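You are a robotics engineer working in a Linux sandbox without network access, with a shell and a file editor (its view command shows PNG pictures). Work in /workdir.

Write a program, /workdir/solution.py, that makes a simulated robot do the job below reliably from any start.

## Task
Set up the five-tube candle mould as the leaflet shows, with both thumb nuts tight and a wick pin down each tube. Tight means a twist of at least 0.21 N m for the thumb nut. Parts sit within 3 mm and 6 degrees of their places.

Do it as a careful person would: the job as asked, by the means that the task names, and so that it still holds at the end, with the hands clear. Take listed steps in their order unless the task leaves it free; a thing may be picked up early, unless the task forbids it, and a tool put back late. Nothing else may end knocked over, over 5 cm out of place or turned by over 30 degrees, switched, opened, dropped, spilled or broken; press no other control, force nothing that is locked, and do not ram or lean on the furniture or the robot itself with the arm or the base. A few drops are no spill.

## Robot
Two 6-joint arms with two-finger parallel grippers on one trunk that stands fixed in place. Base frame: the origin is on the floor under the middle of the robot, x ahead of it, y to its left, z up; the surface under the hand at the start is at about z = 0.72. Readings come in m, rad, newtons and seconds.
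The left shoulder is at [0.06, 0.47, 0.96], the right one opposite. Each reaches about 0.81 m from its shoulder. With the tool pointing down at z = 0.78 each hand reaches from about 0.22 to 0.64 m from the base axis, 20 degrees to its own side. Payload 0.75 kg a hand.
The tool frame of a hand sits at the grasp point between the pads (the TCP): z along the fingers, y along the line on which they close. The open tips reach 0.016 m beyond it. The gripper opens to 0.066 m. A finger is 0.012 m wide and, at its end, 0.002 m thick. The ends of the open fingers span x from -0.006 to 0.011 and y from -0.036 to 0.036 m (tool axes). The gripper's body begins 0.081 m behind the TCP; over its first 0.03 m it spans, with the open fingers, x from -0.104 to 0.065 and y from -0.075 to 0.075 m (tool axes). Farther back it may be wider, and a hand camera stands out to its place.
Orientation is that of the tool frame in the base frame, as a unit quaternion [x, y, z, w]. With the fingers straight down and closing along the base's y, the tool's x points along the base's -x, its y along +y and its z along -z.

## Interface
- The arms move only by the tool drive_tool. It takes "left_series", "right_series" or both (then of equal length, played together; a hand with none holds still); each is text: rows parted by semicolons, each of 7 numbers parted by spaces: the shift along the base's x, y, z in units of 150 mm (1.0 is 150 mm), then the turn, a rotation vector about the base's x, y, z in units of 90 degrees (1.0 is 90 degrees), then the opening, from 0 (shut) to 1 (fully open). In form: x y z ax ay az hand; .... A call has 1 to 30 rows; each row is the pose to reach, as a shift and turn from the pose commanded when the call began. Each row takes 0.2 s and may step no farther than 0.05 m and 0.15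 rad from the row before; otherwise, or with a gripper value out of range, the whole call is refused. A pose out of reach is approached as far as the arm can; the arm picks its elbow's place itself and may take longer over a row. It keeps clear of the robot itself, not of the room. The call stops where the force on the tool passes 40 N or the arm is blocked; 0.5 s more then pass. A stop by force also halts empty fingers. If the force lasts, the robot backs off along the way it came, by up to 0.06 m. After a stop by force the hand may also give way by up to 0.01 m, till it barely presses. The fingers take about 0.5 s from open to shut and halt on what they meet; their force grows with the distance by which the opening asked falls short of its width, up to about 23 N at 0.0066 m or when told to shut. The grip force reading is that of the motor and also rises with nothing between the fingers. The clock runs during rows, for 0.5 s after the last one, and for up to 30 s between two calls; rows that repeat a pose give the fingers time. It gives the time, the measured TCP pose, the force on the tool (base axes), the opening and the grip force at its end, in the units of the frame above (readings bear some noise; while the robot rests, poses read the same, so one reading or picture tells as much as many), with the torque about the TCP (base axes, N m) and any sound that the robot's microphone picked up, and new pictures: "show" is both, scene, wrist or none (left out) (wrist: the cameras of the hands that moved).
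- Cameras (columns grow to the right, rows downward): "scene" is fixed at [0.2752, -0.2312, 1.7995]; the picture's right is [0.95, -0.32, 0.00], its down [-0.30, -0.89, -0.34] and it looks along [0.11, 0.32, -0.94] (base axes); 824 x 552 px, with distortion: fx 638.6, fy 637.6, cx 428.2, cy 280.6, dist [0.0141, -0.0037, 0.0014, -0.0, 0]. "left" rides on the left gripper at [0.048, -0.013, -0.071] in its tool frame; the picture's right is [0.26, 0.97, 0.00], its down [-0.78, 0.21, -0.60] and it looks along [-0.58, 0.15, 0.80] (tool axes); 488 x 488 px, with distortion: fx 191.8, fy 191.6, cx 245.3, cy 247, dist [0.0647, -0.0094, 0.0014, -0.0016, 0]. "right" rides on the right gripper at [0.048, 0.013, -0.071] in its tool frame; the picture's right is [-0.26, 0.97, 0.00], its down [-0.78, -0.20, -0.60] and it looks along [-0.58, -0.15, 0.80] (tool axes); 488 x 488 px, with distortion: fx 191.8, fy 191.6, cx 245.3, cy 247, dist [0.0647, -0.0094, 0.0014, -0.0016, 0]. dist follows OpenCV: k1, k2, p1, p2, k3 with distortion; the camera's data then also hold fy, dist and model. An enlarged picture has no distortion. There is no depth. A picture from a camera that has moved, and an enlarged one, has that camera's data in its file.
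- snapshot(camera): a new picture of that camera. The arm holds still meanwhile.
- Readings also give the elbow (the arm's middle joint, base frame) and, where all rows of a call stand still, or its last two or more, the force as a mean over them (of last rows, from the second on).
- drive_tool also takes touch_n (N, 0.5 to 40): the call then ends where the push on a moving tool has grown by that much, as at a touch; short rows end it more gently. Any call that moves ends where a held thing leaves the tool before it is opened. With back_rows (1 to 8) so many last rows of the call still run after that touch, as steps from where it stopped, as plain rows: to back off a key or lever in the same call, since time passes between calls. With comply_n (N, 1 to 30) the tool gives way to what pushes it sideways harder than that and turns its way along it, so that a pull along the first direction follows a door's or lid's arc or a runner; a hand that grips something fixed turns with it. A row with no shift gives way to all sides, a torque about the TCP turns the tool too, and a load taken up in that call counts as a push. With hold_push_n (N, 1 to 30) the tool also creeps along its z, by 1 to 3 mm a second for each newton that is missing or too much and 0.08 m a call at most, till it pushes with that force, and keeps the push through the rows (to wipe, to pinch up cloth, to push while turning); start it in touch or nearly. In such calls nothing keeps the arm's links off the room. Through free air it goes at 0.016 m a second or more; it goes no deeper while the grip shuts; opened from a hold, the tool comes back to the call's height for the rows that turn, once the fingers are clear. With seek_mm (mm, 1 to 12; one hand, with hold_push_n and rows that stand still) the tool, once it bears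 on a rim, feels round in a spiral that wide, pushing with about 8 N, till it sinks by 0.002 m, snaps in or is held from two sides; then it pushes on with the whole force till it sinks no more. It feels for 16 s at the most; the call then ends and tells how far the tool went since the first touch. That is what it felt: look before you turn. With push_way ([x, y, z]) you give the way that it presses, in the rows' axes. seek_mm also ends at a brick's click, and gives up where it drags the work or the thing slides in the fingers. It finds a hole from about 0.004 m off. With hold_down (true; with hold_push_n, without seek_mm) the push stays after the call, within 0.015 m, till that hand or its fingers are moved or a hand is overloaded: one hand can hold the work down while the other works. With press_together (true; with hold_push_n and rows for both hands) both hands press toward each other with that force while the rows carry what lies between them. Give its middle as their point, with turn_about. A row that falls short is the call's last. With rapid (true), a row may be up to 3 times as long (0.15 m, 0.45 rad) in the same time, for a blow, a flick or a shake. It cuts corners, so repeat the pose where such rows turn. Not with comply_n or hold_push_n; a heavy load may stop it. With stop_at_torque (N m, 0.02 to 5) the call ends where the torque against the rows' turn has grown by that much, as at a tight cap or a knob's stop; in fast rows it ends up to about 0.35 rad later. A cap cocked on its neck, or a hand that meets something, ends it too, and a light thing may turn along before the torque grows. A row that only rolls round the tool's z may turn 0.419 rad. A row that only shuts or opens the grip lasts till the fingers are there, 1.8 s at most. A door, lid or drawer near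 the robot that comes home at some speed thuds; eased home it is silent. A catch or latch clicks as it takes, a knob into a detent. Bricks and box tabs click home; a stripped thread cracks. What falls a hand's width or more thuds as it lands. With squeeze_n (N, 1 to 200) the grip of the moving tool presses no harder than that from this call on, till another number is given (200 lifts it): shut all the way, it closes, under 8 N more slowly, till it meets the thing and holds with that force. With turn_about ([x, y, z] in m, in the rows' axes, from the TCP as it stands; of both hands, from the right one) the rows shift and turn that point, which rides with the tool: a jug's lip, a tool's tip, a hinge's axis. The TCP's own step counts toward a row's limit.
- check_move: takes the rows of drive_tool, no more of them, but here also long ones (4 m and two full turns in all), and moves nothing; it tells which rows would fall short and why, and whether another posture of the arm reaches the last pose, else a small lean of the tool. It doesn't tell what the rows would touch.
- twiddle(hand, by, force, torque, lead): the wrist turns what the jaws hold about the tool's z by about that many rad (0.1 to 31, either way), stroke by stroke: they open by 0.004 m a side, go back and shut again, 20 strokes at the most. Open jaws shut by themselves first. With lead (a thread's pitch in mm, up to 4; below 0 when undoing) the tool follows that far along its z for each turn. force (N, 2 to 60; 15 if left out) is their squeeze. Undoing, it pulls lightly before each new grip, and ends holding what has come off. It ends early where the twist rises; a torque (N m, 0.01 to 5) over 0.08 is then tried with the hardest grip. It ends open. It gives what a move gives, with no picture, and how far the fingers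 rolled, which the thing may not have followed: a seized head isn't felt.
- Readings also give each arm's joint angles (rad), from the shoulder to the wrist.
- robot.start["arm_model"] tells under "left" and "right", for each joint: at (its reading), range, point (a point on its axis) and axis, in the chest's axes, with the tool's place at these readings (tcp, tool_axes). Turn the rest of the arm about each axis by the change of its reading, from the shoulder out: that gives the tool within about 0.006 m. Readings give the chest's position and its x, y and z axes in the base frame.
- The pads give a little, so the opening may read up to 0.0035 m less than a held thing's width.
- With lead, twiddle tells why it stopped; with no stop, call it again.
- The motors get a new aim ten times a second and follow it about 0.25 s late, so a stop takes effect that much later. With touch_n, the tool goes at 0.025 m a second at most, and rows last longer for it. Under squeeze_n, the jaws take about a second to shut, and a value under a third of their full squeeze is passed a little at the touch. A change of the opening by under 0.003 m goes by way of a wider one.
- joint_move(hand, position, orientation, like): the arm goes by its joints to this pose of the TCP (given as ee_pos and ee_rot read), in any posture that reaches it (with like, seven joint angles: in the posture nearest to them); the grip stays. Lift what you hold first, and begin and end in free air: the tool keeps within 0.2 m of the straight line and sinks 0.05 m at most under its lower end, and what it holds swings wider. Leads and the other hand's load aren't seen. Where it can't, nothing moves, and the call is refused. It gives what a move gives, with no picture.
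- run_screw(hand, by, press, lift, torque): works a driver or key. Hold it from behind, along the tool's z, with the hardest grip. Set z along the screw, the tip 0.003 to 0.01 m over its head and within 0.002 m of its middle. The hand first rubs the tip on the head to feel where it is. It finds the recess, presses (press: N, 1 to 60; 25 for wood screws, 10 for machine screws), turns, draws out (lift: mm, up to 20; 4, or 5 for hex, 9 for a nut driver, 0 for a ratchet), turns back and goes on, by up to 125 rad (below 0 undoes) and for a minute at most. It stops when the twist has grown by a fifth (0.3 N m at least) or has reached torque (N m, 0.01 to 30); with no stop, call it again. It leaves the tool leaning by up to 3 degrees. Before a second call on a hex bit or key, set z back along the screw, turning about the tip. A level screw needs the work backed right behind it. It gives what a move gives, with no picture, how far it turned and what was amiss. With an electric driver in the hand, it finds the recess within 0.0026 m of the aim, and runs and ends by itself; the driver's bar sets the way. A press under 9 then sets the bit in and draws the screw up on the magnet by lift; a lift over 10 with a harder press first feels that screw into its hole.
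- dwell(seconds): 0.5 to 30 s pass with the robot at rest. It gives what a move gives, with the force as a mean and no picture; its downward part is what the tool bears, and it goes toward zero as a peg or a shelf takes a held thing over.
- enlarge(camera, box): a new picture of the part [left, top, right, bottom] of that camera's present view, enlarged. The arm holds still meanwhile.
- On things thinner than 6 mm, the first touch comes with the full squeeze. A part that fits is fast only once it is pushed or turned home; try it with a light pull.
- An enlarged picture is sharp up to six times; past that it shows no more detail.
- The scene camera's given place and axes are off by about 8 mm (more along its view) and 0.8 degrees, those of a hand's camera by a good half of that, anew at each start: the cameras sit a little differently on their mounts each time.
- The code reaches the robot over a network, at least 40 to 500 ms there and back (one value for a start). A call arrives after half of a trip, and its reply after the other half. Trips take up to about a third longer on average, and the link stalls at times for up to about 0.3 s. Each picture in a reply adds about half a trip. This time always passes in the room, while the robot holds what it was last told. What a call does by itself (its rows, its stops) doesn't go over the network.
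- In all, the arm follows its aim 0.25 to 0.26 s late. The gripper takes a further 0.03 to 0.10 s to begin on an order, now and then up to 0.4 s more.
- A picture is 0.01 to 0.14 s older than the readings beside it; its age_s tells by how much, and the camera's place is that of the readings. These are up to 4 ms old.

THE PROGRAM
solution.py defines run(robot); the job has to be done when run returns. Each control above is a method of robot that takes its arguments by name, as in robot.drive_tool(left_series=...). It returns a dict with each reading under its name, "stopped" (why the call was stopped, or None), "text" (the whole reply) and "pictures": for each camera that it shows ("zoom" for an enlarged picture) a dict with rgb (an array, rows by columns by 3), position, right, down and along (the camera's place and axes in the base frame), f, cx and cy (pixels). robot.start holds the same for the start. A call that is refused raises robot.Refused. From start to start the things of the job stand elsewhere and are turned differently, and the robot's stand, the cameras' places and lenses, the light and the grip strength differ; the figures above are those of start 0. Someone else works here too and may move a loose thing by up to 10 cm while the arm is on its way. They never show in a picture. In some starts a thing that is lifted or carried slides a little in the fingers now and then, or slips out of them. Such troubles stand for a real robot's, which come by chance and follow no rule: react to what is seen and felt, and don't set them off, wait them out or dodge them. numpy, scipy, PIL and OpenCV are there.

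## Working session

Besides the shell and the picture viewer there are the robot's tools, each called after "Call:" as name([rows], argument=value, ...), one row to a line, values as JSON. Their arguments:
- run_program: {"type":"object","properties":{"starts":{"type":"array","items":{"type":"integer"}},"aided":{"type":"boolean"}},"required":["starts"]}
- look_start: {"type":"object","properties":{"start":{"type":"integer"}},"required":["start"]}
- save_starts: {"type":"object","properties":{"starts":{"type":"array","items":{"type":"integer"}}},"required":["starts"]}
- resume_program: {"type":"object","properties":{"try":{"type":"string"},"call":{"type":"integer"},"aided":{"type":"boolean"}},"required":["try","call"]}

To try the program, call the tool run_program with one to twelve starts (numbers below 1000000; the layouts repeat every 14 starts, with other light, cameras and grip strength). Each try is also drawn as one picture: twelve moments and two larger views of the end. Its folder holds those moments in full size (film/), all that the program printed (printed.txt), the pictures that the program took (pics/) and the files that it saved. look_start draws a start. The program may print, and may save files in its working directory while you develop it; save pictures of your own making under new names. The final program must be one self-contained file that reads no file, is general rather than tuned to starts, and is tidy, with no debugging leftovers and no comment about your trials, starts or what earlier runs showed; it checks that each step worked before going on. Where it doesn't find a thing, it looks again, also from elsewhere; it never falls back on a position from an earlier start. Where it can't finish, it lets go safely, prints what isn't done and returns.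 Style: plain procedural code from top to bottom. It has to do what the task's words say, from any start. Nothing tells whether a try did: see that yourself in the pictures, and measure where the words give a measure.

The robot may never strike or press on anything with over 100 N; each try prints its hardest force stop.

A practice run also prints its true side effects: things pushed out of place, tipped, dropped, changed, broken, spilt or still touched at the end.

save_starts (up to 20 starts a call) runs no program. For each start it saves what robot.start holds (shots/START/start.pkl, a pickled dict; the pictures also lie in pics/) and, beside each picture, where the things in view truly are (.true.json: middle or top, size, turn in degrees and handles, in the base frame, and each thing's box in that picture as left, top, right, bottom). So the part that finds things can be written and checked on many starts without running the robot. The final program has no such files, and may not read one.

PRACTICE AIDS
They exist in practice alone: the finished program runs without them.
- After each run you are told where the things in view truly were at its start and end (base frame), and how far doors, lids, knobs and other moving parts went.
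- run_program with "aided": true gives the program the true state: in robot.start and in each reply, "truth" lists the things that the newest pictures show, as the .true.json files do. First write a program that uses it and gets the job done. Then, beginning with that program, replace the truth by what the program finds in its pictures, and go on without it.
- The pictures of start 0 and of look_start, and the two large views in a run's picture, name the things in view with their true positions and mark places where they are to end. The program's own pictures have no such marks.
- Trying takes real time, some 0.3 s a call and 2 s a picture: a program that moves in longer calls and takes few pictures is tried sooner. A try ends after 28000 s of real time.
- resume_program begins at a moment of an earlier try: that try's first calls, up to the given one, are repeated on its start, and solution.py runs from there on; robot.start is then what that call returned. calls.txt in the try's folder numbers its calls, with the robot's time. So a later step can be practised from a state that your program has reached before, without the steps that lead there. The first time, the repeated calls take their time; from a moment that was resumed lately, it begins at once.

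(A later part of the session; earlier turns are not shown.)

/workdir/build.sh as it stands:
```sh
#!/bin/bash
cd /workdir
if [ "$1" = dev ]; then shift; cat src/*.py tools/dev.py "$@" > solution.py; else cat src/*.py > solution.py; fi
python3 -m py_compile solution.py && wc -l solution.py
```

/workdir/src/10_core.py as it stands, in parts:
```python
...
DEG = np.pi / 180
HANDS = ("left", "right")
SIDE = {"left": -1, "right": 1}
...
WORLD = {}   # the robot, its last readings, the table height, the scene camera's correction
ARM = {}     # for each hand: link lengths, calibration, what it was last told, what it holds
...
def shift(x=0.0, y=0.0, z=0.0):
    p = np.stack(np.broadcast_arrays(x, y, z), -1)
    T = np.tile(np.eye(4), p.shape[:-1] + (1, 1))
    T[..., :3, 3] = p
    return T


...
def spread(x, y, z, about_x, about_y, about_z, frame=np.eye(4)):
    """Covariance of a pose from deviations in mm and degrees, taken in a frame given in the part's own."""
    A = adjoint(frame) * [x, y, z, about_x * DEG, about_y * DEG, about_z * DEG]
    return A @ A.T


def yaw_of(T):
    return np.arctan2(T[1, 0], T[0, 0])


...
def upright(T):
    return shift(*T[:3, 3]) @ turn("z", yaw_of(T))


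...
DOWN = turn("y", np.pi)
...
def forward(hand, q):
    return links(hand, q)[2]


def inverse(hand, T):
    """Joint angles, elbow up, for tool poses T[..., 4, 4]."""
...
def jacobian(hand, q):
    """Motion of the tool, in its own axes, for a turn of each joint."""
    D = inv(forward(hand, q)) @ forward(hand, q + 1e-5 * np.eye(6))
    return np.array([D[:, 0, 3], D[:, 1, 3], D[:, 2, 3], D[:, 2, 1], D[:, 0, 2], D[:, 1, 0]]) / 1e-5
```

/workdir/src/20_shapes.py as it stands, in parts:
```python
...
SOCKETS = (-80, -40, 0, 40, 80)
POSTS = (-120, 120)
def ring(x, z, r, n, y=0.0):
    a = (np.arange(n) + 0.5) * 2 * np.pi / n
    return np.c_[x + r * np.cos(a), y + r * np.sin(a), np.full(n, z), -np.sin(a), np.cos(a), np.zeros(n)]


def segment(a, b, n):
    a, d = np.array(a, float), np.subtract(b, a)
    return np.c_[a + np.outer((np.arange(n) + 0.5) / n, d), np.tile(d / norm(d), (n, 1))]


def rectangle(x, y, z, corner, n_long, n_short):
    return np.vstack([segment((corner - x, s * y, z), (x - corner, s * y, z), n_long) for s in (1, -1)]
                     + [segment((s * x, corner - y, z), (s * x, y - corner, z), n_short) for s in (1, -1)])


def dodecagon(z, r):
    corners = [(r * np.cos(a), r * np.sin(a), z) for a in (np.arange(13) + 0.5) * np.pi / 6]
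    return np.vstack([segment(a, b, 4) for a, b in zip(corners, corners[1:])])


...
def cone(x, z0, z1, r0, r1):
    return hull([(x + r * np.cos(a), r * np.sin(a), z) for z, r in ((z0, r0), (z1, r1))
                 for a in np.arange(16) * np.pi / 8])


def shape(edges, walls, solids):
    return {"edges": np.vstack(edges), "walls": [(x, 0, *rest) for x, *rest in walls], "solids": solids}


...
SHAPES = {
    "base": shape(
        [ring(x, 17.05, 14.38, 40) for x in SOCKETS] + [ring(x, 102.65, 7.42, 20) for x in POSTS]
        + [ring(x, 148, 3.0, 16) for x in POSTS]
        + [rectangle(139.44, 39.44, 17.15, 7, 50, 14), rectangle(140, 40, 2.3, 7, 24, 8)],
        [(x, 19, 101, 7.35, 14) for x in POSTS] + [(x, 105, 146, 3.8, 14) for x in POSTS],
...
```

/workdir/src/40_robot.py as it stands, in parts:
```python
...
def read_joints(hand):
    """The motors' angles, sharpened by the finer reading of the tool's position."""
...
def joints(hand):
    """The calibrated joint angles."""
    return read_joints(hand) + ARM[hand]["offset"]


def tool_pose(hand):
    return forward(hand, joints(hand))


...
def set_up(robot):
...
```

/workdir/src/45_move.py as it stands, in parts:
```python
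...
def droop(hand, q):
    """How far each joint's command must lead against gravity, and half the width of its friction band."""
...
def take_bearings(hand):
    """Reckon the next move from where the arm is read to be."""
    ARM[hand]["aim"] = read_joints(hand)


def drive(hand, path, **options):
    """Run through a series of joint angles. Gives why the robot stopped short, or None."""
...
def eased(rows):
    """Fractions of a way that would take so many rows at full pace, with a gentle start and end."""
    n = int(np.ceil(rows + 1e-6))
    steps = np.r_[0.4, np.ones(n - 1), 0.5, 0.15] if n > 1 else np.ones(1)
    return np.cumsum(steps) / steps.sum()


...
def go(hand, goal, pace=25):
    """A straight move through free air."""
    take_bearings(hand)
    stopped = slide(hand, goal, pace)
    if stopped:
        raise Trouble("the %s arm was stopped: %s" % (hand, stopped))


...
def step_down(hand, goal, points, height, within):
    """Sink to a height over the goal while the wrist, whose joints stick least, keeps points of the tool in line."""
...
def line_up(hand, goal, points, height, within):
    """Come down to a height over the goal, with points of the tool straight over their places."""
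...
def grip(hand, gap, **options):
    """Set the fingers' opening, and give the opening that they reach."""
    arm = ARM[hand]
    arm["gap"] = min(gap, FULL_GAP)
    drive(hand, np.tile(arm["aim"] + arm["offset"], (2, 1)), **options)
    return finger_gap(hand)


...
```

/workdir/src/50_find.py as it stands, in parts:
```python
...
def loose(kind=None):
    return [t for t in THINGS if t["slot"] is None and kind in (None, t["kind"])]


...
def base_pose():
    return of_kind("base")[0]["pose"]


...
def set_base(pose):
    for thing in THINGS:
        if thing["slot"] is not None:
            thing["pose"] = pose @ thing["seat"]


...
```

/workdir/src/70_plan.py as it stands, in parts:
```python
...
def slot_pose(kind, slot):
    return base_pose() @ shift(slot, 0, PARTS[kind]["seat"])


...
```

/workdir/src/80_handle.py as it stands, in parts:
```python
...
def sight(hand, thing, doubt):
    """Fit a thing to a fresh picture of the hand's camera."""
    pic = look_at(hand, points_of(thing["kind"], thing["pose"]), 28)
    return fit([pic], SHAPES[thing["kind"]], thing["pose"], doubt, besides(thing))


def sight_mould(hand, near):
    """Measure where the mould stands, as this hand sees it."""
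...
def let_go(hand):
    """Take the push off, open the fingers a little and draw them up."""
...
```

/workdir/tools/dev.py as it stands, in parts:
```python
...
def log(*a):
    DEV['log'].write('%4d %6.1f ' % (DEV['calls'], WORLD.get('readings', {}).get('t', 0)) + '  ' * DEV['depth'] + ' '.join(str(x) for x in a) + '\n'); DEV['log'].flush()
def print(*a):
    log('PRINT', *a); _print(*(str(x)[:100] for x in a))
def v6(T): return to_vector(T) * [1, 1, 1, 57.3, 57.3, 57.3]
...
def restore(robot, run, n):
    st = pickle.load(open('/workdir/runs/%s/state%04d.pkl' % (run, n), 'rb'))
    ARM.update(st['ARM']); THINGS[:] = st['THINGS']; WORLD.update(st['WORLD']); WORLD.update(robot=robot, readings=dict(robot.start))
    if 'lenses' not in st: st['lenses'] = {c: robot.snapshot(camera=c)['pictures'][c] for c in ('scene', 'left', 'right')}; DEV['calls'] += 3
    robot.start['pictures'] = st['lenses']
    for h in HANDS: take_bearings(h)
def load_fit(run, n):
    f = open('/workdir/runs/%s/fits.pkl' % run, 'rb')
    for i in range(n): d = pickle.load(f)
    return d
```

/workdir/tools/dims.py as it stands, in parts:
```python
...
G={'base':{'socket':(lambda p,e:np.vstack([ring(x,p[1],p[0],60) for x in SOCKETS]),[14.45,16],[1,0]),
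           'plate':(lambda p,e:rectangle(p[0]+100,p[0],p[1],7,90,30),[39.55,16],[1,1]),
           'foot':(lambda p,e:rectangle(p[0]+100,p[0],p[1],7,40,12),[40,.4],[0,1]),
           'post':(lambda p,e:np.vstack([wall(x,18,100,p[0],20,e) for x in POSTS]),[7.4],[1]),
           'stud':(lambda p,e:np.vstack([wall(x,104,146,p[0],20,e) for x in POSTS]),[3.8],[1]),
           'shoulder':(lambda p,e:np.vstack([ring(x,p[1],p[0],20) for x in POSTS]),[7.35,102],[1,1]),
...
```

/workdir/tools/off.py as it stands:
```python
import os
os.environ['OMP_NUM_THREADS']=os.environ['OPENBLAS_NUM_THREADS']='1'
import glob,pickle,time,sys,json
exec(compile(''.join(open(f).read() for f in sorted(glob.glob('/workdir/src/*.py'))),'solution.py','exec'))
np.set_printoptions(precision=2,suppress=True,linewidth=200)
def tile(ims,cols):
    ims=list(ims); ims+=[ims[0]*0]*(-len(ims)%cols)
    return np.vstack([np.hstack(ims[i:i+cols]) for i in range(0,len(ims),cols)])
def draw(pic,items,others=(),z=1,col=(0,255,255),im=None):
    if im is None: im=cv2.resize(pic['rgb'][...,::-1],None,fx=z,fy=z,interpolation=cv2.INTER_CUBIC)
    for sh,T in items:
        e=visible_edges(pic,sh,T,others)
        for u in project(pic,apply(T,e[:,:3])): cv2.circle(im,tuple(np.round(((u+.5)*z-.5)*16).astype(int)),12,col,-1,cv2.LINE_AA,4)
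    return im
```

View /workdir/v/m.jpg

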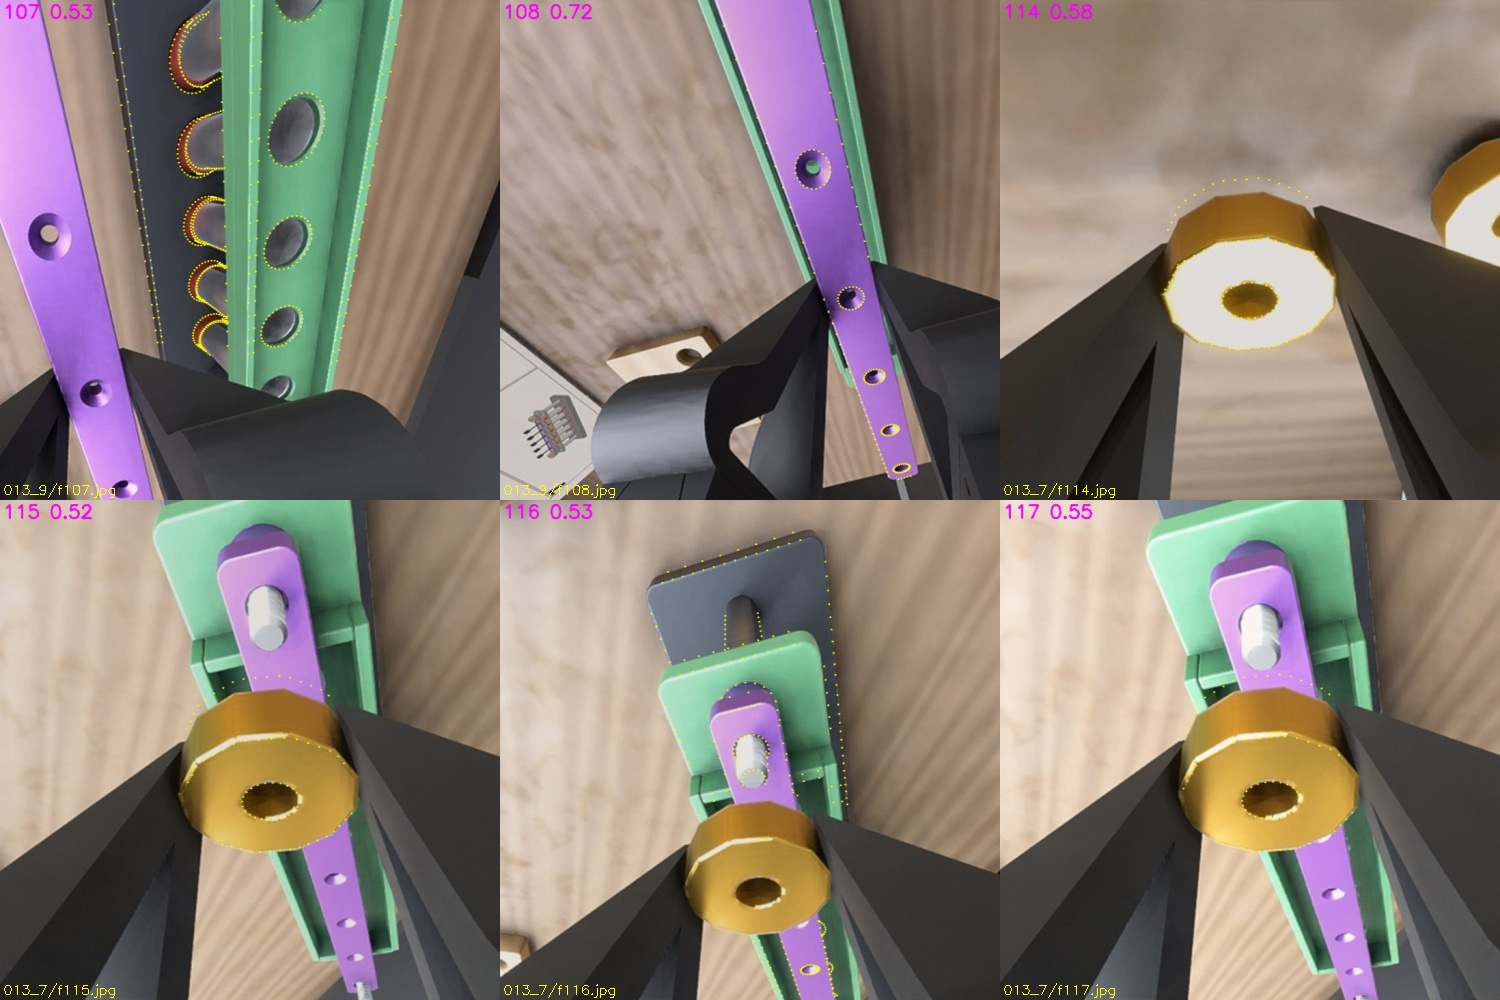

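```bash
cd /workdir
cat > tools/dims2.py <<'EOF'
G['base']={g:(f,[v+1.05*(i==1) for i,v in enumerate(p)],[0]*len(p)) for (g,(f,_,_)),p in zip(G['base'].items(),([14.38,16],[39.44,16.1],[40,1.25],[7.35],[3.8],[7.42,101.6],[3,146.95]))}
G['seal']={g:(f,p,fr) for (g,(f,_,fr)),p in zip(G['seal'].items(),([7.96,30],[8.6,30],[13,17.95],[13,.95],[13],[9.8]))}
G['trough']={'holes':(lambda p,e:np.vstack([ring(x,p[1],p[0],40) for x in SOCKETS]),[10.75,10],[1,0]),
 'ends':(lambda p,e:np.vstack([ring(x,p[1],p[0],24) for x in POSTS]),[4.75,10],[1,1]),
 'foot':(lambda p,e:rectangle(p[0],p[1],p[2],6,60,12),[135,24,.4],[1,1,1]),
 'out':(lambda p,e:rectangle(p[0],p[1],p[2],4,60,12),[101.7,23.65,22],[1,1,1]),
 'in':(lambda p,e:rectangle(p[0],p[1],p[2],1,60,12),[99,20.8,22],[1,1,1]),
 'ear':(lambda p,e:np.vstack([segment((s*p[0],-18,p[2]),(s*p[0],18,p[2]),10) for s in (1,-1)]+[segment((s*106,t*p[1],p[2]),(s*129,t*p[1],p[2]),6) for s in (1,-1) for t in (1,-1)]),[134.6,23.65,10],[1,1,1])}
G['bar']={'holes':(lambda p,e:np.vstack([ring(x,p[1],p[0],24) for x in SOCKETS]),[4.42,22],[1,0]),
 'ends':(lambda p,e:np.vstack([ring(x,p[1],p[0],24) for x in POSTS]),[4.75,22],[1,1]),
 'feet':(lambda p,e:np.vstack([ring(x,p[1],p[0],24) for x in POSTS]),[8.95,.3],[1,1]),
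 'top':(lambda p,e:rectangle(p[0],p[1],p[2],4,80,6),[131.75,8.72,22],[1,1,1]),
 'under':(lambda p,e:rectangle(p[0],p[1],p[2],4,60,4),[132,9,14.3],[0,0,1])}
G['nut']={'hole':(lambda p,e:ring(0,p[1],p[0],24),[4.4,14],[1,1]),'top':(lambda p,e:dodecagon(p[1],p[0]),[13.6,14],[0,0]),
 'foot':(lambda p,e:dodecagon(p[1],p[0]),[14,4.5],[1,1])}
EOF
python3 tools/dims.py runs/013_start{4,7,9} | grep -v "^('base"
cat > exp/e6.py <<'EOF'

def main(robot):
    restore(robot,'013_start7',505); hand='right'; slot=-120
    d=load_fit('013_start7',117); thing=min(loose('nut'),key=lambda t:-norm(t['pose'][:2,3]-[654,-294]))
    thing['in_hand']=inv(d['pic']['tool'])@d['result']['pose']; ARM[hand].update(held=thing,gap=0,parked=False)
    set_base(upright(load_fit('013_start7',116)['result']['pose']))
    SHAPES['nut']=shape([ring(0, 14, 4.4, 24), dodecagon(14, 13.6), dodecagon(4.5, 14)],[(0, 6, 12, 13.8, 4)],[cone(0, 4, 14, 13.4, 13.4)])
    let_go(hand)
    def see():
        f=sight(hand,thing,spread(1,1,2,1,1,10)); thing['pose']=f['pose']; sight_mould(hand,thing['pose'])
        log('NUT',v6(inv(slot_pose('nut',slot))@thing['pose']).round(2),'base yaw',yaw_of(base_pose())/DEG)
    see()
    grasp=shift(z=10)@DOWN@shift(z=-10)
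    def start_pose():
        T=slot_pose('nut',slot); T[2,3]=thing['pose'][2,3]
        q=inverse(hand,T@grasp); q[5]=-2.4*SIDE[hand]; return forward(hand,q)
    go(hand,shift(z=30)@forward(hand,np.r_[inverse(hand,start_pose())[:5],joints(hand)[5]]))
    def roll(angle,rate,**k):
        take_bearings(hand); q=joints(hand)
        return drive(hand,q+np.outer(eased(abs(angle)/rate)*angle*SIDE[hand],np.eye(6)[5]),**k)
    roll(-2.4-joints(hand)[5]*SIDE[hand],0.3)
    line_up(hand,start_pose(),[[0,0,10]],0,0.7)
    for i in range(12):
        grip(hand,0); go(hand,shift(z=-2)@tool_pose(hand))
        st=None
        for j in range(4):
            st=st or roll(1.2,0.12,stop_at_torque=0.15)
        log('ROLL',joints(hand)[5])
        if st: break
        grip(hand,40); see(); roll(-2.4-joints(hand)[5]*SIDE[hand],0.3)
        for _ in range(2): step_down(hand,start_pose(),[[0,0,10]],0,0.7)
    see()
    for i in range(14):
        roll(0.03,0.01); log('ROLL',joints(hand)[5], WORLD['readings'][hand+'_moment'])
    see()
EOF
./build.sh dev exp/e6.py
```

```text
319 records
('seal', 'in') [ 7.93 29.57] n 4526 match 0.76
('seal', 'out') [ 8.57 29.52] n 4541 match 0.71
('seal', 'shoulder') [12.94 17.55] n 5636 match 0.67
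('seal', 'foot') [12.95  0.65] n 1842 match 0.70
('seal', 'wall') [12.93] n 2200 match 0.72
('seal', 'spigot') [9.75] n 1442 match 0.66
('tube', 'in') [10.71 79.22] n 6497 match 0.74
('tube', 'out') [11.67 79.21] n 6081 match 0.72
('tube', 'foot') [12.09 -0.85] n 2064 match 0.57
('tube', 'wall') [12.01] n 7356 match 0.63
('trough', 'holes') [10.65 10.  ] n 3384 match 0.65
('trough', 'ends') [4.15 9.6 ] n 82 match 0.64
('trough', 'foot') [134.48  23.91   0.86] n 100 match 0.73
('trough', 'out') [99.24 23.74 21.51] n 2192 match 0.74
('trough', 'in') [98.87 20.19 21.69] n 2304 match 0.78
('trough', 'ear') [134.42  23.58   9.83] n 165 match 0.69
('bar', 'holes') [ 4.39 22.  ] n 2405 match 0.74
('bar', 'ends') [ 4.21 21.61] n 376 match 0.84
('bar', 'feet') [ 8.62 -0.13] n 41 match 0.73
('bar', 'top') [131.31   8.76  22.  ] n 2619 match 0.80
('bar', 'under') [132.     9.    15.15] n 624 match 0.69
('nut', 'hole') [ 4.36 13.97] n 255 match 0.66
('nut', 'top') [13.6 14. ] n 438 match 0.65
('nut', 'foot') [14.09  4.11] n 193 match 0.59
base distance change -0.22 sd 0.30
seal distance change -0.81 sd 0.11
tube distance change -0.29 sd 0.44
trough distance change -0.51 sd 0.26
bar distance change 0.09 sd 0.16
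nut distance change -0.09 sd 0.83
1531 solution.py
```

Call:
resume_program(try="013_start7", call=533, aided=true)

```text
start 7: the program ran to its end; ended at 1044 s after 78 calls; force stops 0; side effects: tm bar is still touched; tm nut0 is still touched; picture: runs/014_start7/film.png
truly, at the start (base frame, m): mould base middle [0.333, -0.079, 0.794], turned -60.0 degrees; tip seal middle [0.307, 0.254, 0.735], turned 48.0 degrees; mould tube middle [0.606, 0.334, 0.76], turned -163.0 degrees; wick pin middle [0.499, -0.218, 0.785], turned -97.0 degrees; tip seal middle [0.265, 0.337, 0.735], turned -6.0 degrees; mould tube middle [0.423, 0.114, 0.76], turned -15.0 degrees; wick pin middle [0.493, -0.268, 0.785], turned -97.0 degrees; tip seal middle [0.341, 0.109, 0.735], turned 95.0 degrees; mould tube middle [0.554, 0.386, 0.76], turned 88.0 degrees; wick pin middle [0.487, -0.318, 0.785], turned -97.0 degrees; tip seal middle [0.467, 0.294, 0.735], turned -28.0 degrees; mould tube middle [0.454, 0.188, 0.76], turned -174.0 degrees; wick pin middle [0.546, -0.25, 0.785], turned -97.0 degrees; tip seal middle [0.238, 0.142, 0.735], turned 179.0 degrees; mould tube middle [0.391, 0.23, 0.76], turned -125.0 degrees; wick pin middle [0.539, -0.299, 0.785], turned -97.0 degrees
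truly, at the end (base frame, m): mould base middle [0.332, -0.079, 0.794], turned -61.0 degrees; tip seal middle [0.332, -0.08, 0.745], turned -172.0 degrees; mould tube middle [0.313, -0.045, 0.788], turned 144.0 degrees; wick pin middle [0.499, -0.218, 0.785], turned -97.0 degrees; tip seal middle [0.293, -0.01, 0.745], turned 33.0 degrees; mould tube middle [0.371, -0.15, 0.788], turned 42.0 degrees; wick pin middle [0.493, -0.268, 0.785], turned -97.0 degrees; tip seal middle [0.371, -0.15, 0.745], turned 7.0 degrees; mould tube middle [0.293, -0.01, 0.788], turned 37.0 degrees; wick pin middle [0.487, -0.318, 0.785], turned -97.0 degrees; tip seal middle [0.313, -0.045, 0.745], turned -39.0 degrees; mould tube middle [0.352, -0.114, 0.788], turned -175.0 degrees; wick pin middle [0.546, -0.25, 0.785], turned -97.0 degrees; tip seal middle [0.351, -0.114, 0.745], turned -93.0 degrees; mould tube middle [0.332, -0.08, 0.788], turned -145.0 degrees; wick pin middle [0.539, -0.299, 0.785], turned -97.0 degrees
0)); thing['pose']=f['pose']; sight_mould(hand,thing['pose'])
                                                                       ~~~~~~~~~~~^^^^^^^^^^^^^^^^^^^^
  File "solution.py", line 1446, in g
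    try: r = f(*a, **k)
             ~^^^^^^^^^
  File "solution.py", line 1196, in sight_mould
    raise Trouble("the mould is not where it was")
<run_path>.Trouble: the mould is not where it was

real 257 cpu 4 sim 1043
```

```bash
cd /workdir && grep -v "THING\|CAL\|>sight\|fit f" runs/014_start7/log.txt | sed 's/  */ /g; s/; the commanded pose.*//' | cut -c1-150 | head -80
```

```text
 3 887.1 >let_go right
 4 889.1 . dr r [ 396.4 -189.1 881.8] e [-0. -0.1 -2. ] [ 0. -0. -0.1] F [ 1. -2. 11.] Mz 0.07 g 25.4 
 5 890.5 . dr r [ 397.2 -188.5 880.4] e [ 0.8 0.5 -3.3] [ 0.1 -0.2 -0.2] F [2. 0. 2.] Mz 0.04 g 34.4 
 6 892.6 . dr r [ 390.2 -193. 902.7] e [ -6.2 -4. -14. ] [-1.1 1.7 0.1] F [ 0. -1. -5.] Mz 0.03 g 34.4 
 8 892.6 NUT [-0.36 -0.31 8.79 -0.53 0.06 -8.61] base yaw 119.7409086235783
 9 895.6 . dr r [ 396.1 -188.5 915.6] e [-0.3 0.8 1.7] [0. 0. 0.1] F [-6. -5. -1.] Mz 0.05 g 34.4 
 10 897.3 . dr r [ 396.5 -187.8 915. ] e [ 0.4 0.7 -0.7] [ 0. 0.1 -0.1] F [-4. -2. -0.] Mz -0.04 g 34.4 
 10 897.3 >line_up right [ 396.5 -189.2 883.9]/0 ((0 0 10)) 0 0.70
 11 899.0 . dr r [ 396.4 -188.1 895.2] e [-0.1 1.1 1.3] [ 0.1 -0.2 0.3] F [0. 1. 3.] Mz -0.12 g 34.4 
 12 900.8 . dr r [ 396.8 -189.4 885. ] e [ 0.4 -0.3 -0. ] [ 0.3 -0. 0. ] F [0. 1. 2.] Mz -0.06 g 34.4 
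 13 902.1 . dr r [ 396.9 -189.2 884.7] e [ 0.5 -0.1 -0.3] [ 0.3 -0.1 -0.2] F [3. 4. 6.] Mz 0.09 g 26.4 
 14 903.1 . dr r [ 397. -189.1 884.7] e [0.1 0. 2. ] [ 0. -0. -0.] F [2. 2. 9.] Mz 0.04 g 26.4 
 15 908.5 . dr r [ 396.8 -190.2 884.4] e [-0.2 -1.1 -0.3] [0.1 0.3 0.5] F [-2. -2. 7.] Mz 0.12 g 25.9 
 16 911.8 . dr r [ 396.3 -189.3 883.9] e [-0.5 0.9 -0.5] [0.3 0. 0.4] F [-2. 0. 8.] Mz 0.19 g 25.0 
 17 915.2 . dr r [ 396.4 -188.9 883.6] e [ 0.1 0.4 -0.3] [ 0.1 -0.1 -0.1] F [2. 2. 9.] Mz 0.19 g 24.8 
 18 918.5 . dr r [ 396.8 -188.9 883.2] e [ 0.5 0. -0.4] [ 0.3 0.1 -0.3] F [3. 3. 8.] Mz 0.15 g 24.8 
 18 918.5 ROLL 2.375471859232545
 19 919.8 . dr r [ 397.2 -190. 881.9] e [ 0.8 -1.1 -1.8] [ 0.2 0. -0.6] F [2. 2. 2.] Mz 0.02 g 39.8 
 21 919.8 NUT [ 0.06 -0.44 7.59 -0.56 0.09 -1.41] base yaw 119.98730618839494
 22 925.1 . dr r [ 395.7 -190.6 879. ] e [-1.5 -0.6 -2.9] [ 0.1 0.2 -0. ] F [3. 2. 1.] Mz -0.01 g 39.8 
 23 926.1 . dr r [ 396.4 -189.8 878.6] e [ 0.1 -0.8 -0.3] [-0.2 -0. 0.1] F [3. 1. 1.] Mz 0.13 g 39.8 
 24 927.0 . dr r [ 396.3 -189.8 878.6] e [-0.1 -0.9 -0. ] [-0.2 -0. 0.1] F [3. 2. 1.] Mz 0.15 g 39.8 
 25 928.4 . dr r [ 396.6 -189.5 878.6] e [ 0.2 -0.6 -0.1] [ 0.1 0.1 -0.2] F [0. 0. 3.] Mz -0.06 g 25.3 
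 26 929.3 . dr r [ 396.6 -189.5 878.6] e [ 0. -0. 2.] [ 0. -0. -0.] F [1. 1. 4.] Mz 0.01 g 25.3 
 27 935.0 . dr r [ 396.6 -189.4 878.2] e [ 0. 0. -0.4] [-0.2 -0.1 -0.3] F [-1. -1. 3.] Mz 0.1 g 24.9 
 28 938.4 . dr r [ 396.5 -189.3 878.1] e [-0.1 0.2 -0.1] [-0.3 -0. 0.6] F [-6. -4. 1.] Mz 0.11 g 24.9 
 29 941.7 . dr r [ 396.6 -189. 877.7] e [ 0.2 0.3 -0.4] [-0.2 0.1 -0.1] F [-6. -5. 0.] Mz 0.13 g 24.9 
 30 945.0 . dr r [ 396.7 -189.1 877.6] e [ 0. -0.2 -0.1] [-0.1 -0. -0. ] F [-2. -2. 0.] Mz 0.12 g 24.9 
 30 945.0 ROLL 2.4040929324408857
 31 946.4 . dr r [ 396.1 -190.3 877.5] e [-0.6 -1.3 -0.2] [-0.5 0.1 -0.3] F [-3. -2. 1.] Mz 0.04 g 40.0 
 33 946.4 NUT [ 0.22 -0.49 6.88 -0.74 -0.18 -1.3 ] base yaw 120.01724685546162
 34 952.0 . dr r [ 398. -190. 876.2] e [ 2. 0.2 -1.3] [-0.4 0. -0.7] F [0. 0. 0.] Mz -0.11 g 40.0 
 35 953.0 . dr r [ 397.4 -189.2 876. ] e [ 0.6 -0.2 -0.2] [-0.1 -0.2 0.4] F [2. 2. 1.] Mz 0.04 g 40.0 
 36 953.9 . dr r [ 396.9 -189.5 875.9] e [ 0.3 -0.7 -0.1] [-0.2 -0.1 0.1] F [2. 2. 0.] Mz 0.05 g 40.0 
 37 955.4 . dr r [ 396.5 -189.3 875.9] e [-0.2 -0.4 -0. ] [-0.2 0. 0.1] F [ 2. 1. -0.] Mz 0.0 g 25.2 
 38 956.3 . dr r [ 396.5 -189.4 875.9] e [ 0. -0. 2.] [ 0. 0. -0.] F [-1. -1. 1.] Mz 0.03 g 25.2 
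 39 961.3 . dr r [ 396.5 -189.6 875.6] e [-0.1 -0.2 -0.3] [-0.3 -0.2 -0. ] F [2. 1. 3.] Mz 0.09 g 25.1 
 40 964.6 . dr r [ 395.7 -189.4 875.3] e [-0.8 0.2 -0.3] [-0.2 0.2 -0.1] F [-3. -4. 0.] Mz 0.07 g 25.1 
 41 968.0 . dr r [ 395.7 -188.8 875.2] e [-0. 0.6 -0.2] [-0.3 -0.2 0.1] F [-5. -4. 0.] Mz 0.08 g 25.1 
 42 971.3 . dr r [ 395.8 -188.8 875.1] e [ 0.2 -0. -0.1] [-0.1 0.1 0.5] F [-4. -3. -0.] Mz 0.14 g 25.1 
 42 971.3 ROLL 2.415668150787931
 43 972.6 . dr r [ 395.6 -189.8 875.1] e [-0.1 -0.9 -0.1] [-0.3 0.3 -0. ] F [-1. -2. 0.] Mz 0.12 g 40.1 
 45 972.6 NUT [ 0.23 -0.66 5.76 -0.88 -0.34 -1.49] base yaw 119.86349284164127
 46 978.1 . dr r [ 397. -188.9 875.1] e [1.5 0.8 0. ] [-0.3 -0. -0.5] F [2. 1. 2.] Mz -0.02 g 40.1 
 47 979.0 . dr r [ 396.6 -188.5 875. ] e [ 0.4 0.3 -0.1] [-0.1 -0.2 0.2] F [4. 3. 1.] Mz -0.07 g 40.1 
 48 980.0 . dr r [ 396.4 -188.7 875.1] e [-0.2 -0.2 0.1] [-0. 0. 0.] F [ 5. 3. -0.] Mz -0.07 g 40.1 
 49 981.3 . dr r [ 396.2 -189.1 875.1] e [-0.4 -0.6 0. ] [-0. 0.1 0.2] F [ 2. 1. -0.] Mz -0.06 g 25.3 
 50 982.2 . dr r [ 396.3 -189.2 875.1] e [ 0. -0. 2.] [ 0. 0. -0.1] F [ 1. -1. 2.] Mz -0.05 g 25.3 
 51 987.6 . dr r [ 396.4 -189.5 874.7] e [ 0.1 -0.3 -0.3] [-0.2 -0.1 0. ] F [3. 1. 4.] Mz 0.11 g 24.9 
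 52 991.0 . dr r [ 396. -189.1 874.4] e [-0.4 0.3 -0.3] [-0. 0. 0.2] F [ 2. -1. 4.] Mz 0.09 g 24.9 
 53 994.3 . dr r [ 396.1 -188.8 874.3] e [ 0.1 0.4 -0.2] [-0.2 0.1 -0.2] F [-4. -4. -0.] Mz 0.09 g 24.9 
 54 997.6 . dr r [ 396.4 -188.7 874.1] e [ 0.3 0.1 -0.1] [-0. -0. 0.] F [-1. -1. 1.] Mz 0.06 g 25.0 
 54 997.6 ROLL 2.4109827477347587
 55 999.0 . dr r [ 396.1 -189.4 874.1] e [-0. -0.6 -0.2] [-0.3 0. -0.1] F [-2. -3. 2.] Mz 0.04 g 40.2 
 57 999.0 NUT [ 0.4 -0.73 4.88 -1. -0.47 -0.04] base yaw 119.88023094649161
 58 1004.5 . dr r [ 395.8 -189.5 872.2] e [-0.3 -0.1 -1.9] [-0.3 0.3 -0.3] F [-2. -2. 0.] Mz -0.11 g 40.2 
 59 1005.4 . dr r [ 396.8 -188.7 872.1] e [ 0.7 0.2 -0.1] [ 0. -0.2 0.1] F [ 1. 1. -0.] Mz -0.07 g 40.2 
 60 1006.4 . dr r [ 396.9 -188.6 872. ] e [ 0.6 0.2 -0.1] [ 0.1 -0.2 0. ] F [2. 1. 1.] Mz -0.03 g 40.2 
 61 1007.7 . dr r [ 396.5 -188.9 872. ] e [ 0.2 -0.1 -0.1] [-0. -0. 0.3] F [-3. -3. -0.] Mz -0.06 g 25.2 
 62 1008.6 . dr r [ 396.6 -188.9 872. ] e [0.1 0. 2. ] [ 0. -0. -0.] F [-2. -3. 1.] Mz -0.06 g 25.2 
 63 1012.8 . dr r [ 396.3 -188.9 871.7] e [-0.3 -0. -0.3] [-0.3 -0.2 -0.1] F [ 0. -1. 2.] Mz 0.11 g 24.8 
 64 1016.1 . dr r [ 396. -188.8 871.8] e [-0.3 0.2 0.1] [-0.1 0.1 0.1] F [ 2. -2. 2.] Mz 0.14 g 24.8 
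 65 1019.5 . dr r [ 396. -188.5 871.8] e [-0. 0.3 -0.1] [-0.3 0.1 0.2] F [-7. -6. 0.] Mz 0.06 g 24.8 
 66 1022.8 . dr r [ 396.1 -188.5 871.7] e [ 0. 0.1 -0. ] [-0.1 0. -0.1] F [-5. -5. 0.] Mz 0.09 g 24.8 
 66 1022.8 ROLL 2.4100044703654455
 67 1024.2 . dr r [ 395.4 -189.7 871.6] e [-0.6 -1.2 -0.2] [-0.5 0.2 -0.2] F [-5. -6. 1.] Mz 0.02 g 40.2 
 69 1024.2 NUT [ 0.48 -1. 3.91 -0.89 -0.49 1.48] base yaw 119.76887515362729
 70 1029.7 . dr r [ 397.4 -189.2 870.8] e [ 1.9 0.5 -0.8] [-0.6 -0.1 -0.6] F [-0. -0. -0.] Mz -0.13 g 39.8 
 71 1030.6 . dr r [ 397.1 -188.7 870.8] e [ 0.8 -0.2 0.1] [-0. -0.2 0.2] F [ 2. 0. -0.] Mz -0.04 g 39.8 
 72 1031.6 . dr r [ 397. -188.4 870.7] e [ 0.8 0.1 -0.1] [-0. -0.2 0.1] F [ 2. -0. 0.] Mz -0.02 g 39.8 
 73 1032.9 . dr r [ 398.2 -190.2 870.3] e [ 2. -1.8 -0.5] [-0.1 -0.2 -0.1] F [ 2. -0. -1.] Mz -0.07 g 25.1 
 74 1033.8 . dr r [ 398.3 -190.1 870.3] e [0.1 0.1 2. ] [ 0. -0. 0.] F [ 4. -0. 3.] Mz -0.08 g 25.1 
 75 1038.7 . dr r [ 396.6 -194.6 870.2] e [-1.7 -4.6 -0.1] [-0.6 0.6 -0.1] F [ 2. -3. 6.] Mz 0.19 g 25.2 
 76 1042.8 . dr r [ 391.9 -193.9 869.5] e [-4.6 0.7 -0.6] [-1.2 1. 13.3] F [-5. -3. -0.] Mz -0.03 g 24.4 stopped in row 11 (right hand): the torque gr
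 76 1042.8 ROLL -0.1938128278528404
 78 1042.8 Traceback (most recent call last):
 File "solution.py", line 1482, in run
 try: globals().get('main', _run)(robot)
 ~~~~~~~~~~~~~~~~~~~~~~~~~~~^^^^^^^
 File "solution.py", line 1528, in main
```

```bash
cd /workdir; cat tools/lag.py | head -30; grep -n "def \|LOG" exp/base0.py | head -20
```

```text
for f in('base0','kin0','vis0'): exec(open(f'exp/{f}.py').read())
import glob
def U(h,q):
    s=SG[h]; a=(Ry(q[1])@[.05955,0,.3])[2]; b=(Ry(q[1]+q[2]-np.pi/2)[:,0]*.3)[2]; p,R=fk(h,q)
    return 9.81*(.8*.7*a+.75*(a+.55*b)+.75*((p+R@[-.02,0,-.11])[2]-.96))
def grav(h,q): return np.array([(U(h,q+e*1e-4)-U(h,q))/1e-4 for e in np.eye(6)])
out=[]
for run in sorted(glob.glob('runs/005*')):
    D=pickle.load(open(run+'/log.pkl','rb'))['log']
    for a,l in zip(D,D[1:]):
        if l['tag'] and l['tag'].startswith('lag'):
            h='left' if 'left_series' in l['args'] else 'right'
            qc=ik(h,*l['cmd'][h]); q=np.delete(l['last'][h+'_joint angles'],2); q0=np.delete(a['last'][h+'_joint angles'],2); qa=ik(h,*a['cmd'][h])
            if qc is None or qa is None: continue
            out.append(dict(run=run,h=h,n=int(l['tag'][3:]),e=qc-q,s=np.sign(qc-qa),mv=q-q0,g=grav(h,q),q=q))
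        if l['tag']=='creep' and run[-2:] in('14','15'):
            print(run,h,((ik(h,*l['cmd'][h])-np.delete(a['last'][h+'_joint angles'],2))*1000).round(0),np.array(l['last'][h+'_ee_pos'])*1000-np.array(a['last'][h+'_ee_pos'])*1000,l['last']['t']-a['last']['t'])
pickle.dump(out,open('v/lag.pkl','wb'))
for n in (2,4,8):
  for j in range(6):
    o=[d for d in out if d['n']==n]
    A=np.array([[1,d['g'][j],d['s'][j],d['s'][j]*abs(d['g'][j])] for d in o]); y=np.array([d['e'][j] for d in o])*1000
    x=np.linalg.lstsq(A,y,rcond=1e-5)[0]; print(n,j,x.round(2),(A@x-y).std().round(2),np.percentile(A[:,1],[5,95]).round(2))
for run in sorted({d['run'] for d in out})[:6]:
  for h in SG:
    o=[d for d in out if d['run']==run and d['h']==h]; X=[]
    for j in range(6):
        A=np.array([[1,d['s'][j]] for d in o]); y=np.array([d['e'][j] for d in o])*1000; x=np.linalg.lstsq(A,y)[0]; X.append([*x,(A@x-y).std()])
    print(run[-2:],h[0],*np.array(X).T.round(1))
5:LOG=[]
6:def rv(v): return Rot.from_rotvec(v).as_matrix()
7:def lg(R): return Rot.from_matrix(R).as_rotvec()
8:def call(name,tag=None,**k):
12:    LOG.append(dict(name=name,tag=tag,args=k,reply=r,cmd={h:(S['cmd'][h][0].copy(),S['cmd'][h][1].copy()) for h in S['cmd']},last={a:b for a,b in S['last'].items() if a!='pictures'},dt=time.time()-t))
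14:def pose(h):
16:def init(robot):
19:def toolR(yaw,tilt=0):
21:def rows(h,poses):
24:def play(h,poses,tag=None,**k):
31:def line(h,p,R=None,g=None,step=.03,ast=.12,start=None):
36:def move(h,p,R=None,g=None,step=.03,ast=.12,tag=None,**k):
38:def err(h):
41:def proj(c,P):
47:def zoom_scene(P,z=6,tag=None):
51:def park():
54:def run(robot):
57:    finally: pickle.dump(dict(start=robot.start,log=LOG),open('log.pkl','wb'))
```

```bash
cd /workdir && cat > tools/wind.py <<'EOF'
exec(open('/workdir/tools/off.py').read())
import types
if not os.path.exists('v/wind.pkl'):
  out=[]
  for run in sorted(glob.glob('runs/005*')):
    L=pickle.load(open(run+'/log.pkl','rb')); set_up(types.SimpleNamespace(start=L['start']))
    for l in L['log']:
        if l['name']=='drive_tool':
          for h in HANDS:
            if h+'_series' in l['args'] and l['tag'] and l['tag'].startswith('lag'):
                C=shift(*l['cmd'][h][0]*1000); C[:3,:3]=l['cmd'][h][1]; WORLD['readings']=l['last']; q=read_joints(h); T=forward(h,q)
                J=np.kron(np.eye(2),T[:3,:3])@jacobian(h,q)*np.array([1e-3]*3+[1]*3)[:,None]
                out.append(dict(run=run[-2:],h=h,e=(inverse(h,C)-q-droop(h,q)[0])*1000,band=droop(h,q)[1],J=J,W=np.r_[l['last'][h+'_contact_force'],l['last'][h+'_moment']],q=q))
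  pickle.dump(out,open('v/wind.pkl','wb'))
out=pickle.load(open('v/wind.pkl','rb')); print(len(out))
keys=sorted({(d['run'],d['h']) for d in out})
for name,f in (('JtW',lambda d:d['J'].T@d['W']),('JtF',lambda d:d['J'][:3].T@d['W'][:3]),('JtM',lambda d:d['J'][3:].T@d['W'][3:])):
    E=[];Y=[]
    for k in keys:
        o=[d for d in out if (d['run'],d['h'])==k and np.abs(d['e']).max()<60]; e=np.array([d['e'] for d in o]); y=np.array([f(d) for d in o]); E.append(e-e.mean(0)); Y.append(y-y.mean(0))
    E,Y=np.vstack(E),np.vstack(Y); X=np.linalg.lstsq(E,Y)[0]
    print(name,'sd',Y.std(0),'res',(Y-E@X).std(0),'E sd',E.std(0)); print(X.T*10)
EOF
python3 tools/wind.py
```

```text
396
JtW sd [0.54 1.37 2.29 0.24 1.63 0.09] res [0.49 0.56 0.9  0.19 0.64 0.05] E sd [ 5.15 13.46  8.88  3.76  4.1   6.23]
[[-0.46  0.01 -0.05 -0.07 -0.04  0.01]
 [ 0.01 -0.5  -1.29 -0.03 -1.07  0.  ]
 [-0.09  0.66 -2.21 -0.06 -2.54  0.02]
 [-0.23  0.   -0.01 -0.25 -0.02 -0.08]
 [-0.04  0.83 -1.2  -0.06 -1.63  0.03]
 [-0.    0.    0.   -0.08  0.01 -0.13]]
JtF sd [0.56 1.38 2.3  0.21 1.63 0.  ] res [0.5  0.6  0.94 0.18 0.67 0.  ] E sd [ 5.15 13.46  8.88  3.76  4.1   6.23]
[[-0.46  0.01 -0.05 -0.14 -0.03 -0.11]
 [ 0.01 -0.51 -1.29 -0.02 -1.02  0.  ]
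 [-0.09  0.65 -2.21 -0.05 -2.5   0.02]
 [-0.22  0.   -0.01 -0.11 -0.02 -0.03]
 [-0.04  0.82 -1.2  -0.06 -1.59  0.02]
 [ 0.    0.   -0.    0.    0.    0.  ]]
JtM sd [0.09 0.08 0.08 0.07 0.09 0.09] res [0.05 0.08 0.08 0.05 0.08 0.05] E sd [ 5.15 13.46  8.88  3.76  4.1   6.23]
[[ 0.   -0.   -0.    0.07 -0.01  0.12]
 [-0.    0.01 -0.   -0.01 -0.04  0.  ]
 [-0.    0.01 -0.   -0.01 -0.04  0.  ]
 [-0.01  0.   -0.   -0.14  0.   -0.05]
 [ 0.    0.01 -0.   -0.   -0.05  0.  ]
 [-0.    0.    0.   -0.08  0.01 -0.13]]
```

```bash
cd /workdir && cat > /tmp/t.py <<'EOF'
exec(open('/workdir/tools/off.py').read())
import types
set_up(types.SimpleNamespace(start=pickle.load(open('shots/0/start.pkl','rb'))))
out=pickle.load(open('v/wind.pkl','rb')); keys=sorted({(d['run'],d['h']) for d in out}); D=[]
for k in keys:
    o=[d for d in out if (d['run'],d['h'])==k and np.abs(d['e']).max()<60]; m=np.mean([d['e'] for d in o],0)
    for d in o: d['e']=d['e']-m*0; D.append(d)
F=np.array([d['W'][:3] for d in D]); M=np.array([d['W'][3:] for d in D]); E=np.array([d['e'] for d in D]); J=np.array([d['J'] for d in D]); JT=J.transpose(0,2,1)
def m1(x): return (np.linalg.pinv(JT[:,:,:3])@(E*x[:6])[...,None])[...,0]
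def m2(x):
    A=JT*np.array([1,1,1,x[6],x[6],x[6]]); return np.linalg.solve(A.transpose(0,2,1)@A+x[7]**2*np.eye(6),A.transpose(0,2,1)@(E*x[:6])[...,None])[:,:3,0]
def m3(x): return np.linalg.solve(JT,(E*x[:6])[...,None])[:,:3,0]
print(F.std(0))
for m in (m1,m2,m3):
    r=least_squares(lambda x:(m(x)-F).ravel(),[-.05,-.1,-.1,-.01,-.03,-.01,1,.01]); print(r.x*100,r.fun.reshape(-1,3).std(0))
for d in D[:12]: print(d['e'],d['W'],d['q'])
EOF
python3 /tmp/t.py
```

```text
[5.36 6.75 2.8 ]
[  -4.91  -14.59  -30.24   -8.28  -20.46 -300.56  100.      1.  ] [2.9  3.53 2.57]
[   -4.61   -10.99   -10.69     5.17    19.3     -0.14 47347.44     5.34] [2.32 3.05 1.77]
[ -4.49  -9.01  -7.82   5.16  21.4    0.21 100.     1.  ] [2.39 3.08 2.12]
[-1.33 13.02  8.46 -3.79  1.05  3.46] [-0.4  -1.5   3.4   0.09 -0.01  0.12] [ 1.09  0.23  1.77 -0.6   0.94 -1.86]
[-4.54 -9.9  -6.62 -4.62 -2.69 -2.25] [-0.8  -0.5  -3.9   0.04  0.07  0.05] [ 1.08  0.22  1.76 -0.62  0.93 -1.88]
[ 4.86 11.21 -5.58 -0.41 -3.73  6.27] [-3.7   7.3  -0.2   0.19 -0.04 -0.01] [ 1.09  0.24  1.73 -0.6   0.91 -1.86]
[  4.51 -13.41   5.83  -4.32  -2.38   4.51] [ 15.6  -11.3    2.4    0.02   0.16  -0.09] [ 0.63  0.8   0.73  0.05  1.65 -1.77]
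[  2.74 -19.66   8.12   5.02  -6.69   5.34] [ 3.5  -0.5  -2.8  -0.03 -0.13 -0.07] [ 0.65  0.77  0.75  0.07  1.67 -1.75]
[  2.16  19.95 -16.16  -0.95   7.14   6.08] [-12.8   10.9   -2.4   -0.1    0.02  -0.08] [ 0.66  0.77  0.75  0.05  1.67 -1.73]
[ 5.26 10.35 -1.66 -7.79 -2.22  8.21] [-5.4   9.7   0.9  -0.08  0.07 -0.09] [ 1.05  0.54  1.36 -0.53  1.23 -1.59]
[  3.54 -12.53   6.47   6.11   1.6  -10.18] [ 5.7  -9.8  -2.2   0.1  -0.01  0.11] [ 1.06  0.52  1.39 -0.53  1.24 -1.59]
[ 4.59  9.97 -1.95 -0.84 -1.72 -0.62] [-4.7   9.7  -0.4  -0.07 -0.09 -0.05] [ 1.07  0.54  1.36 -0.5   1.23 -1.62]
[  3.3  -12.48   7.9    9.29   0.09 -11.04] [ 5.5  -8.2   0.1   0.14  0.02  0.07] [ 1.    0.29  1.62 -0.15  0.96  0.49]
[ -6.69 -14.15  -5.66   2.51  -3.09  -5.73] [ 0.4  -0.6  -3.9   0.1   0.06  0.08] [ 0.99  0.25  1.6  -0.16  0.94  0.46]
[  4.14 -11.46   7.04  -2.55   5.22   2.67] [ 4.9  -7.3   0.   -0.12 -0.01 -0.06] [ 1.    0.21  1.62 -0.18  0.95  0.48]
```

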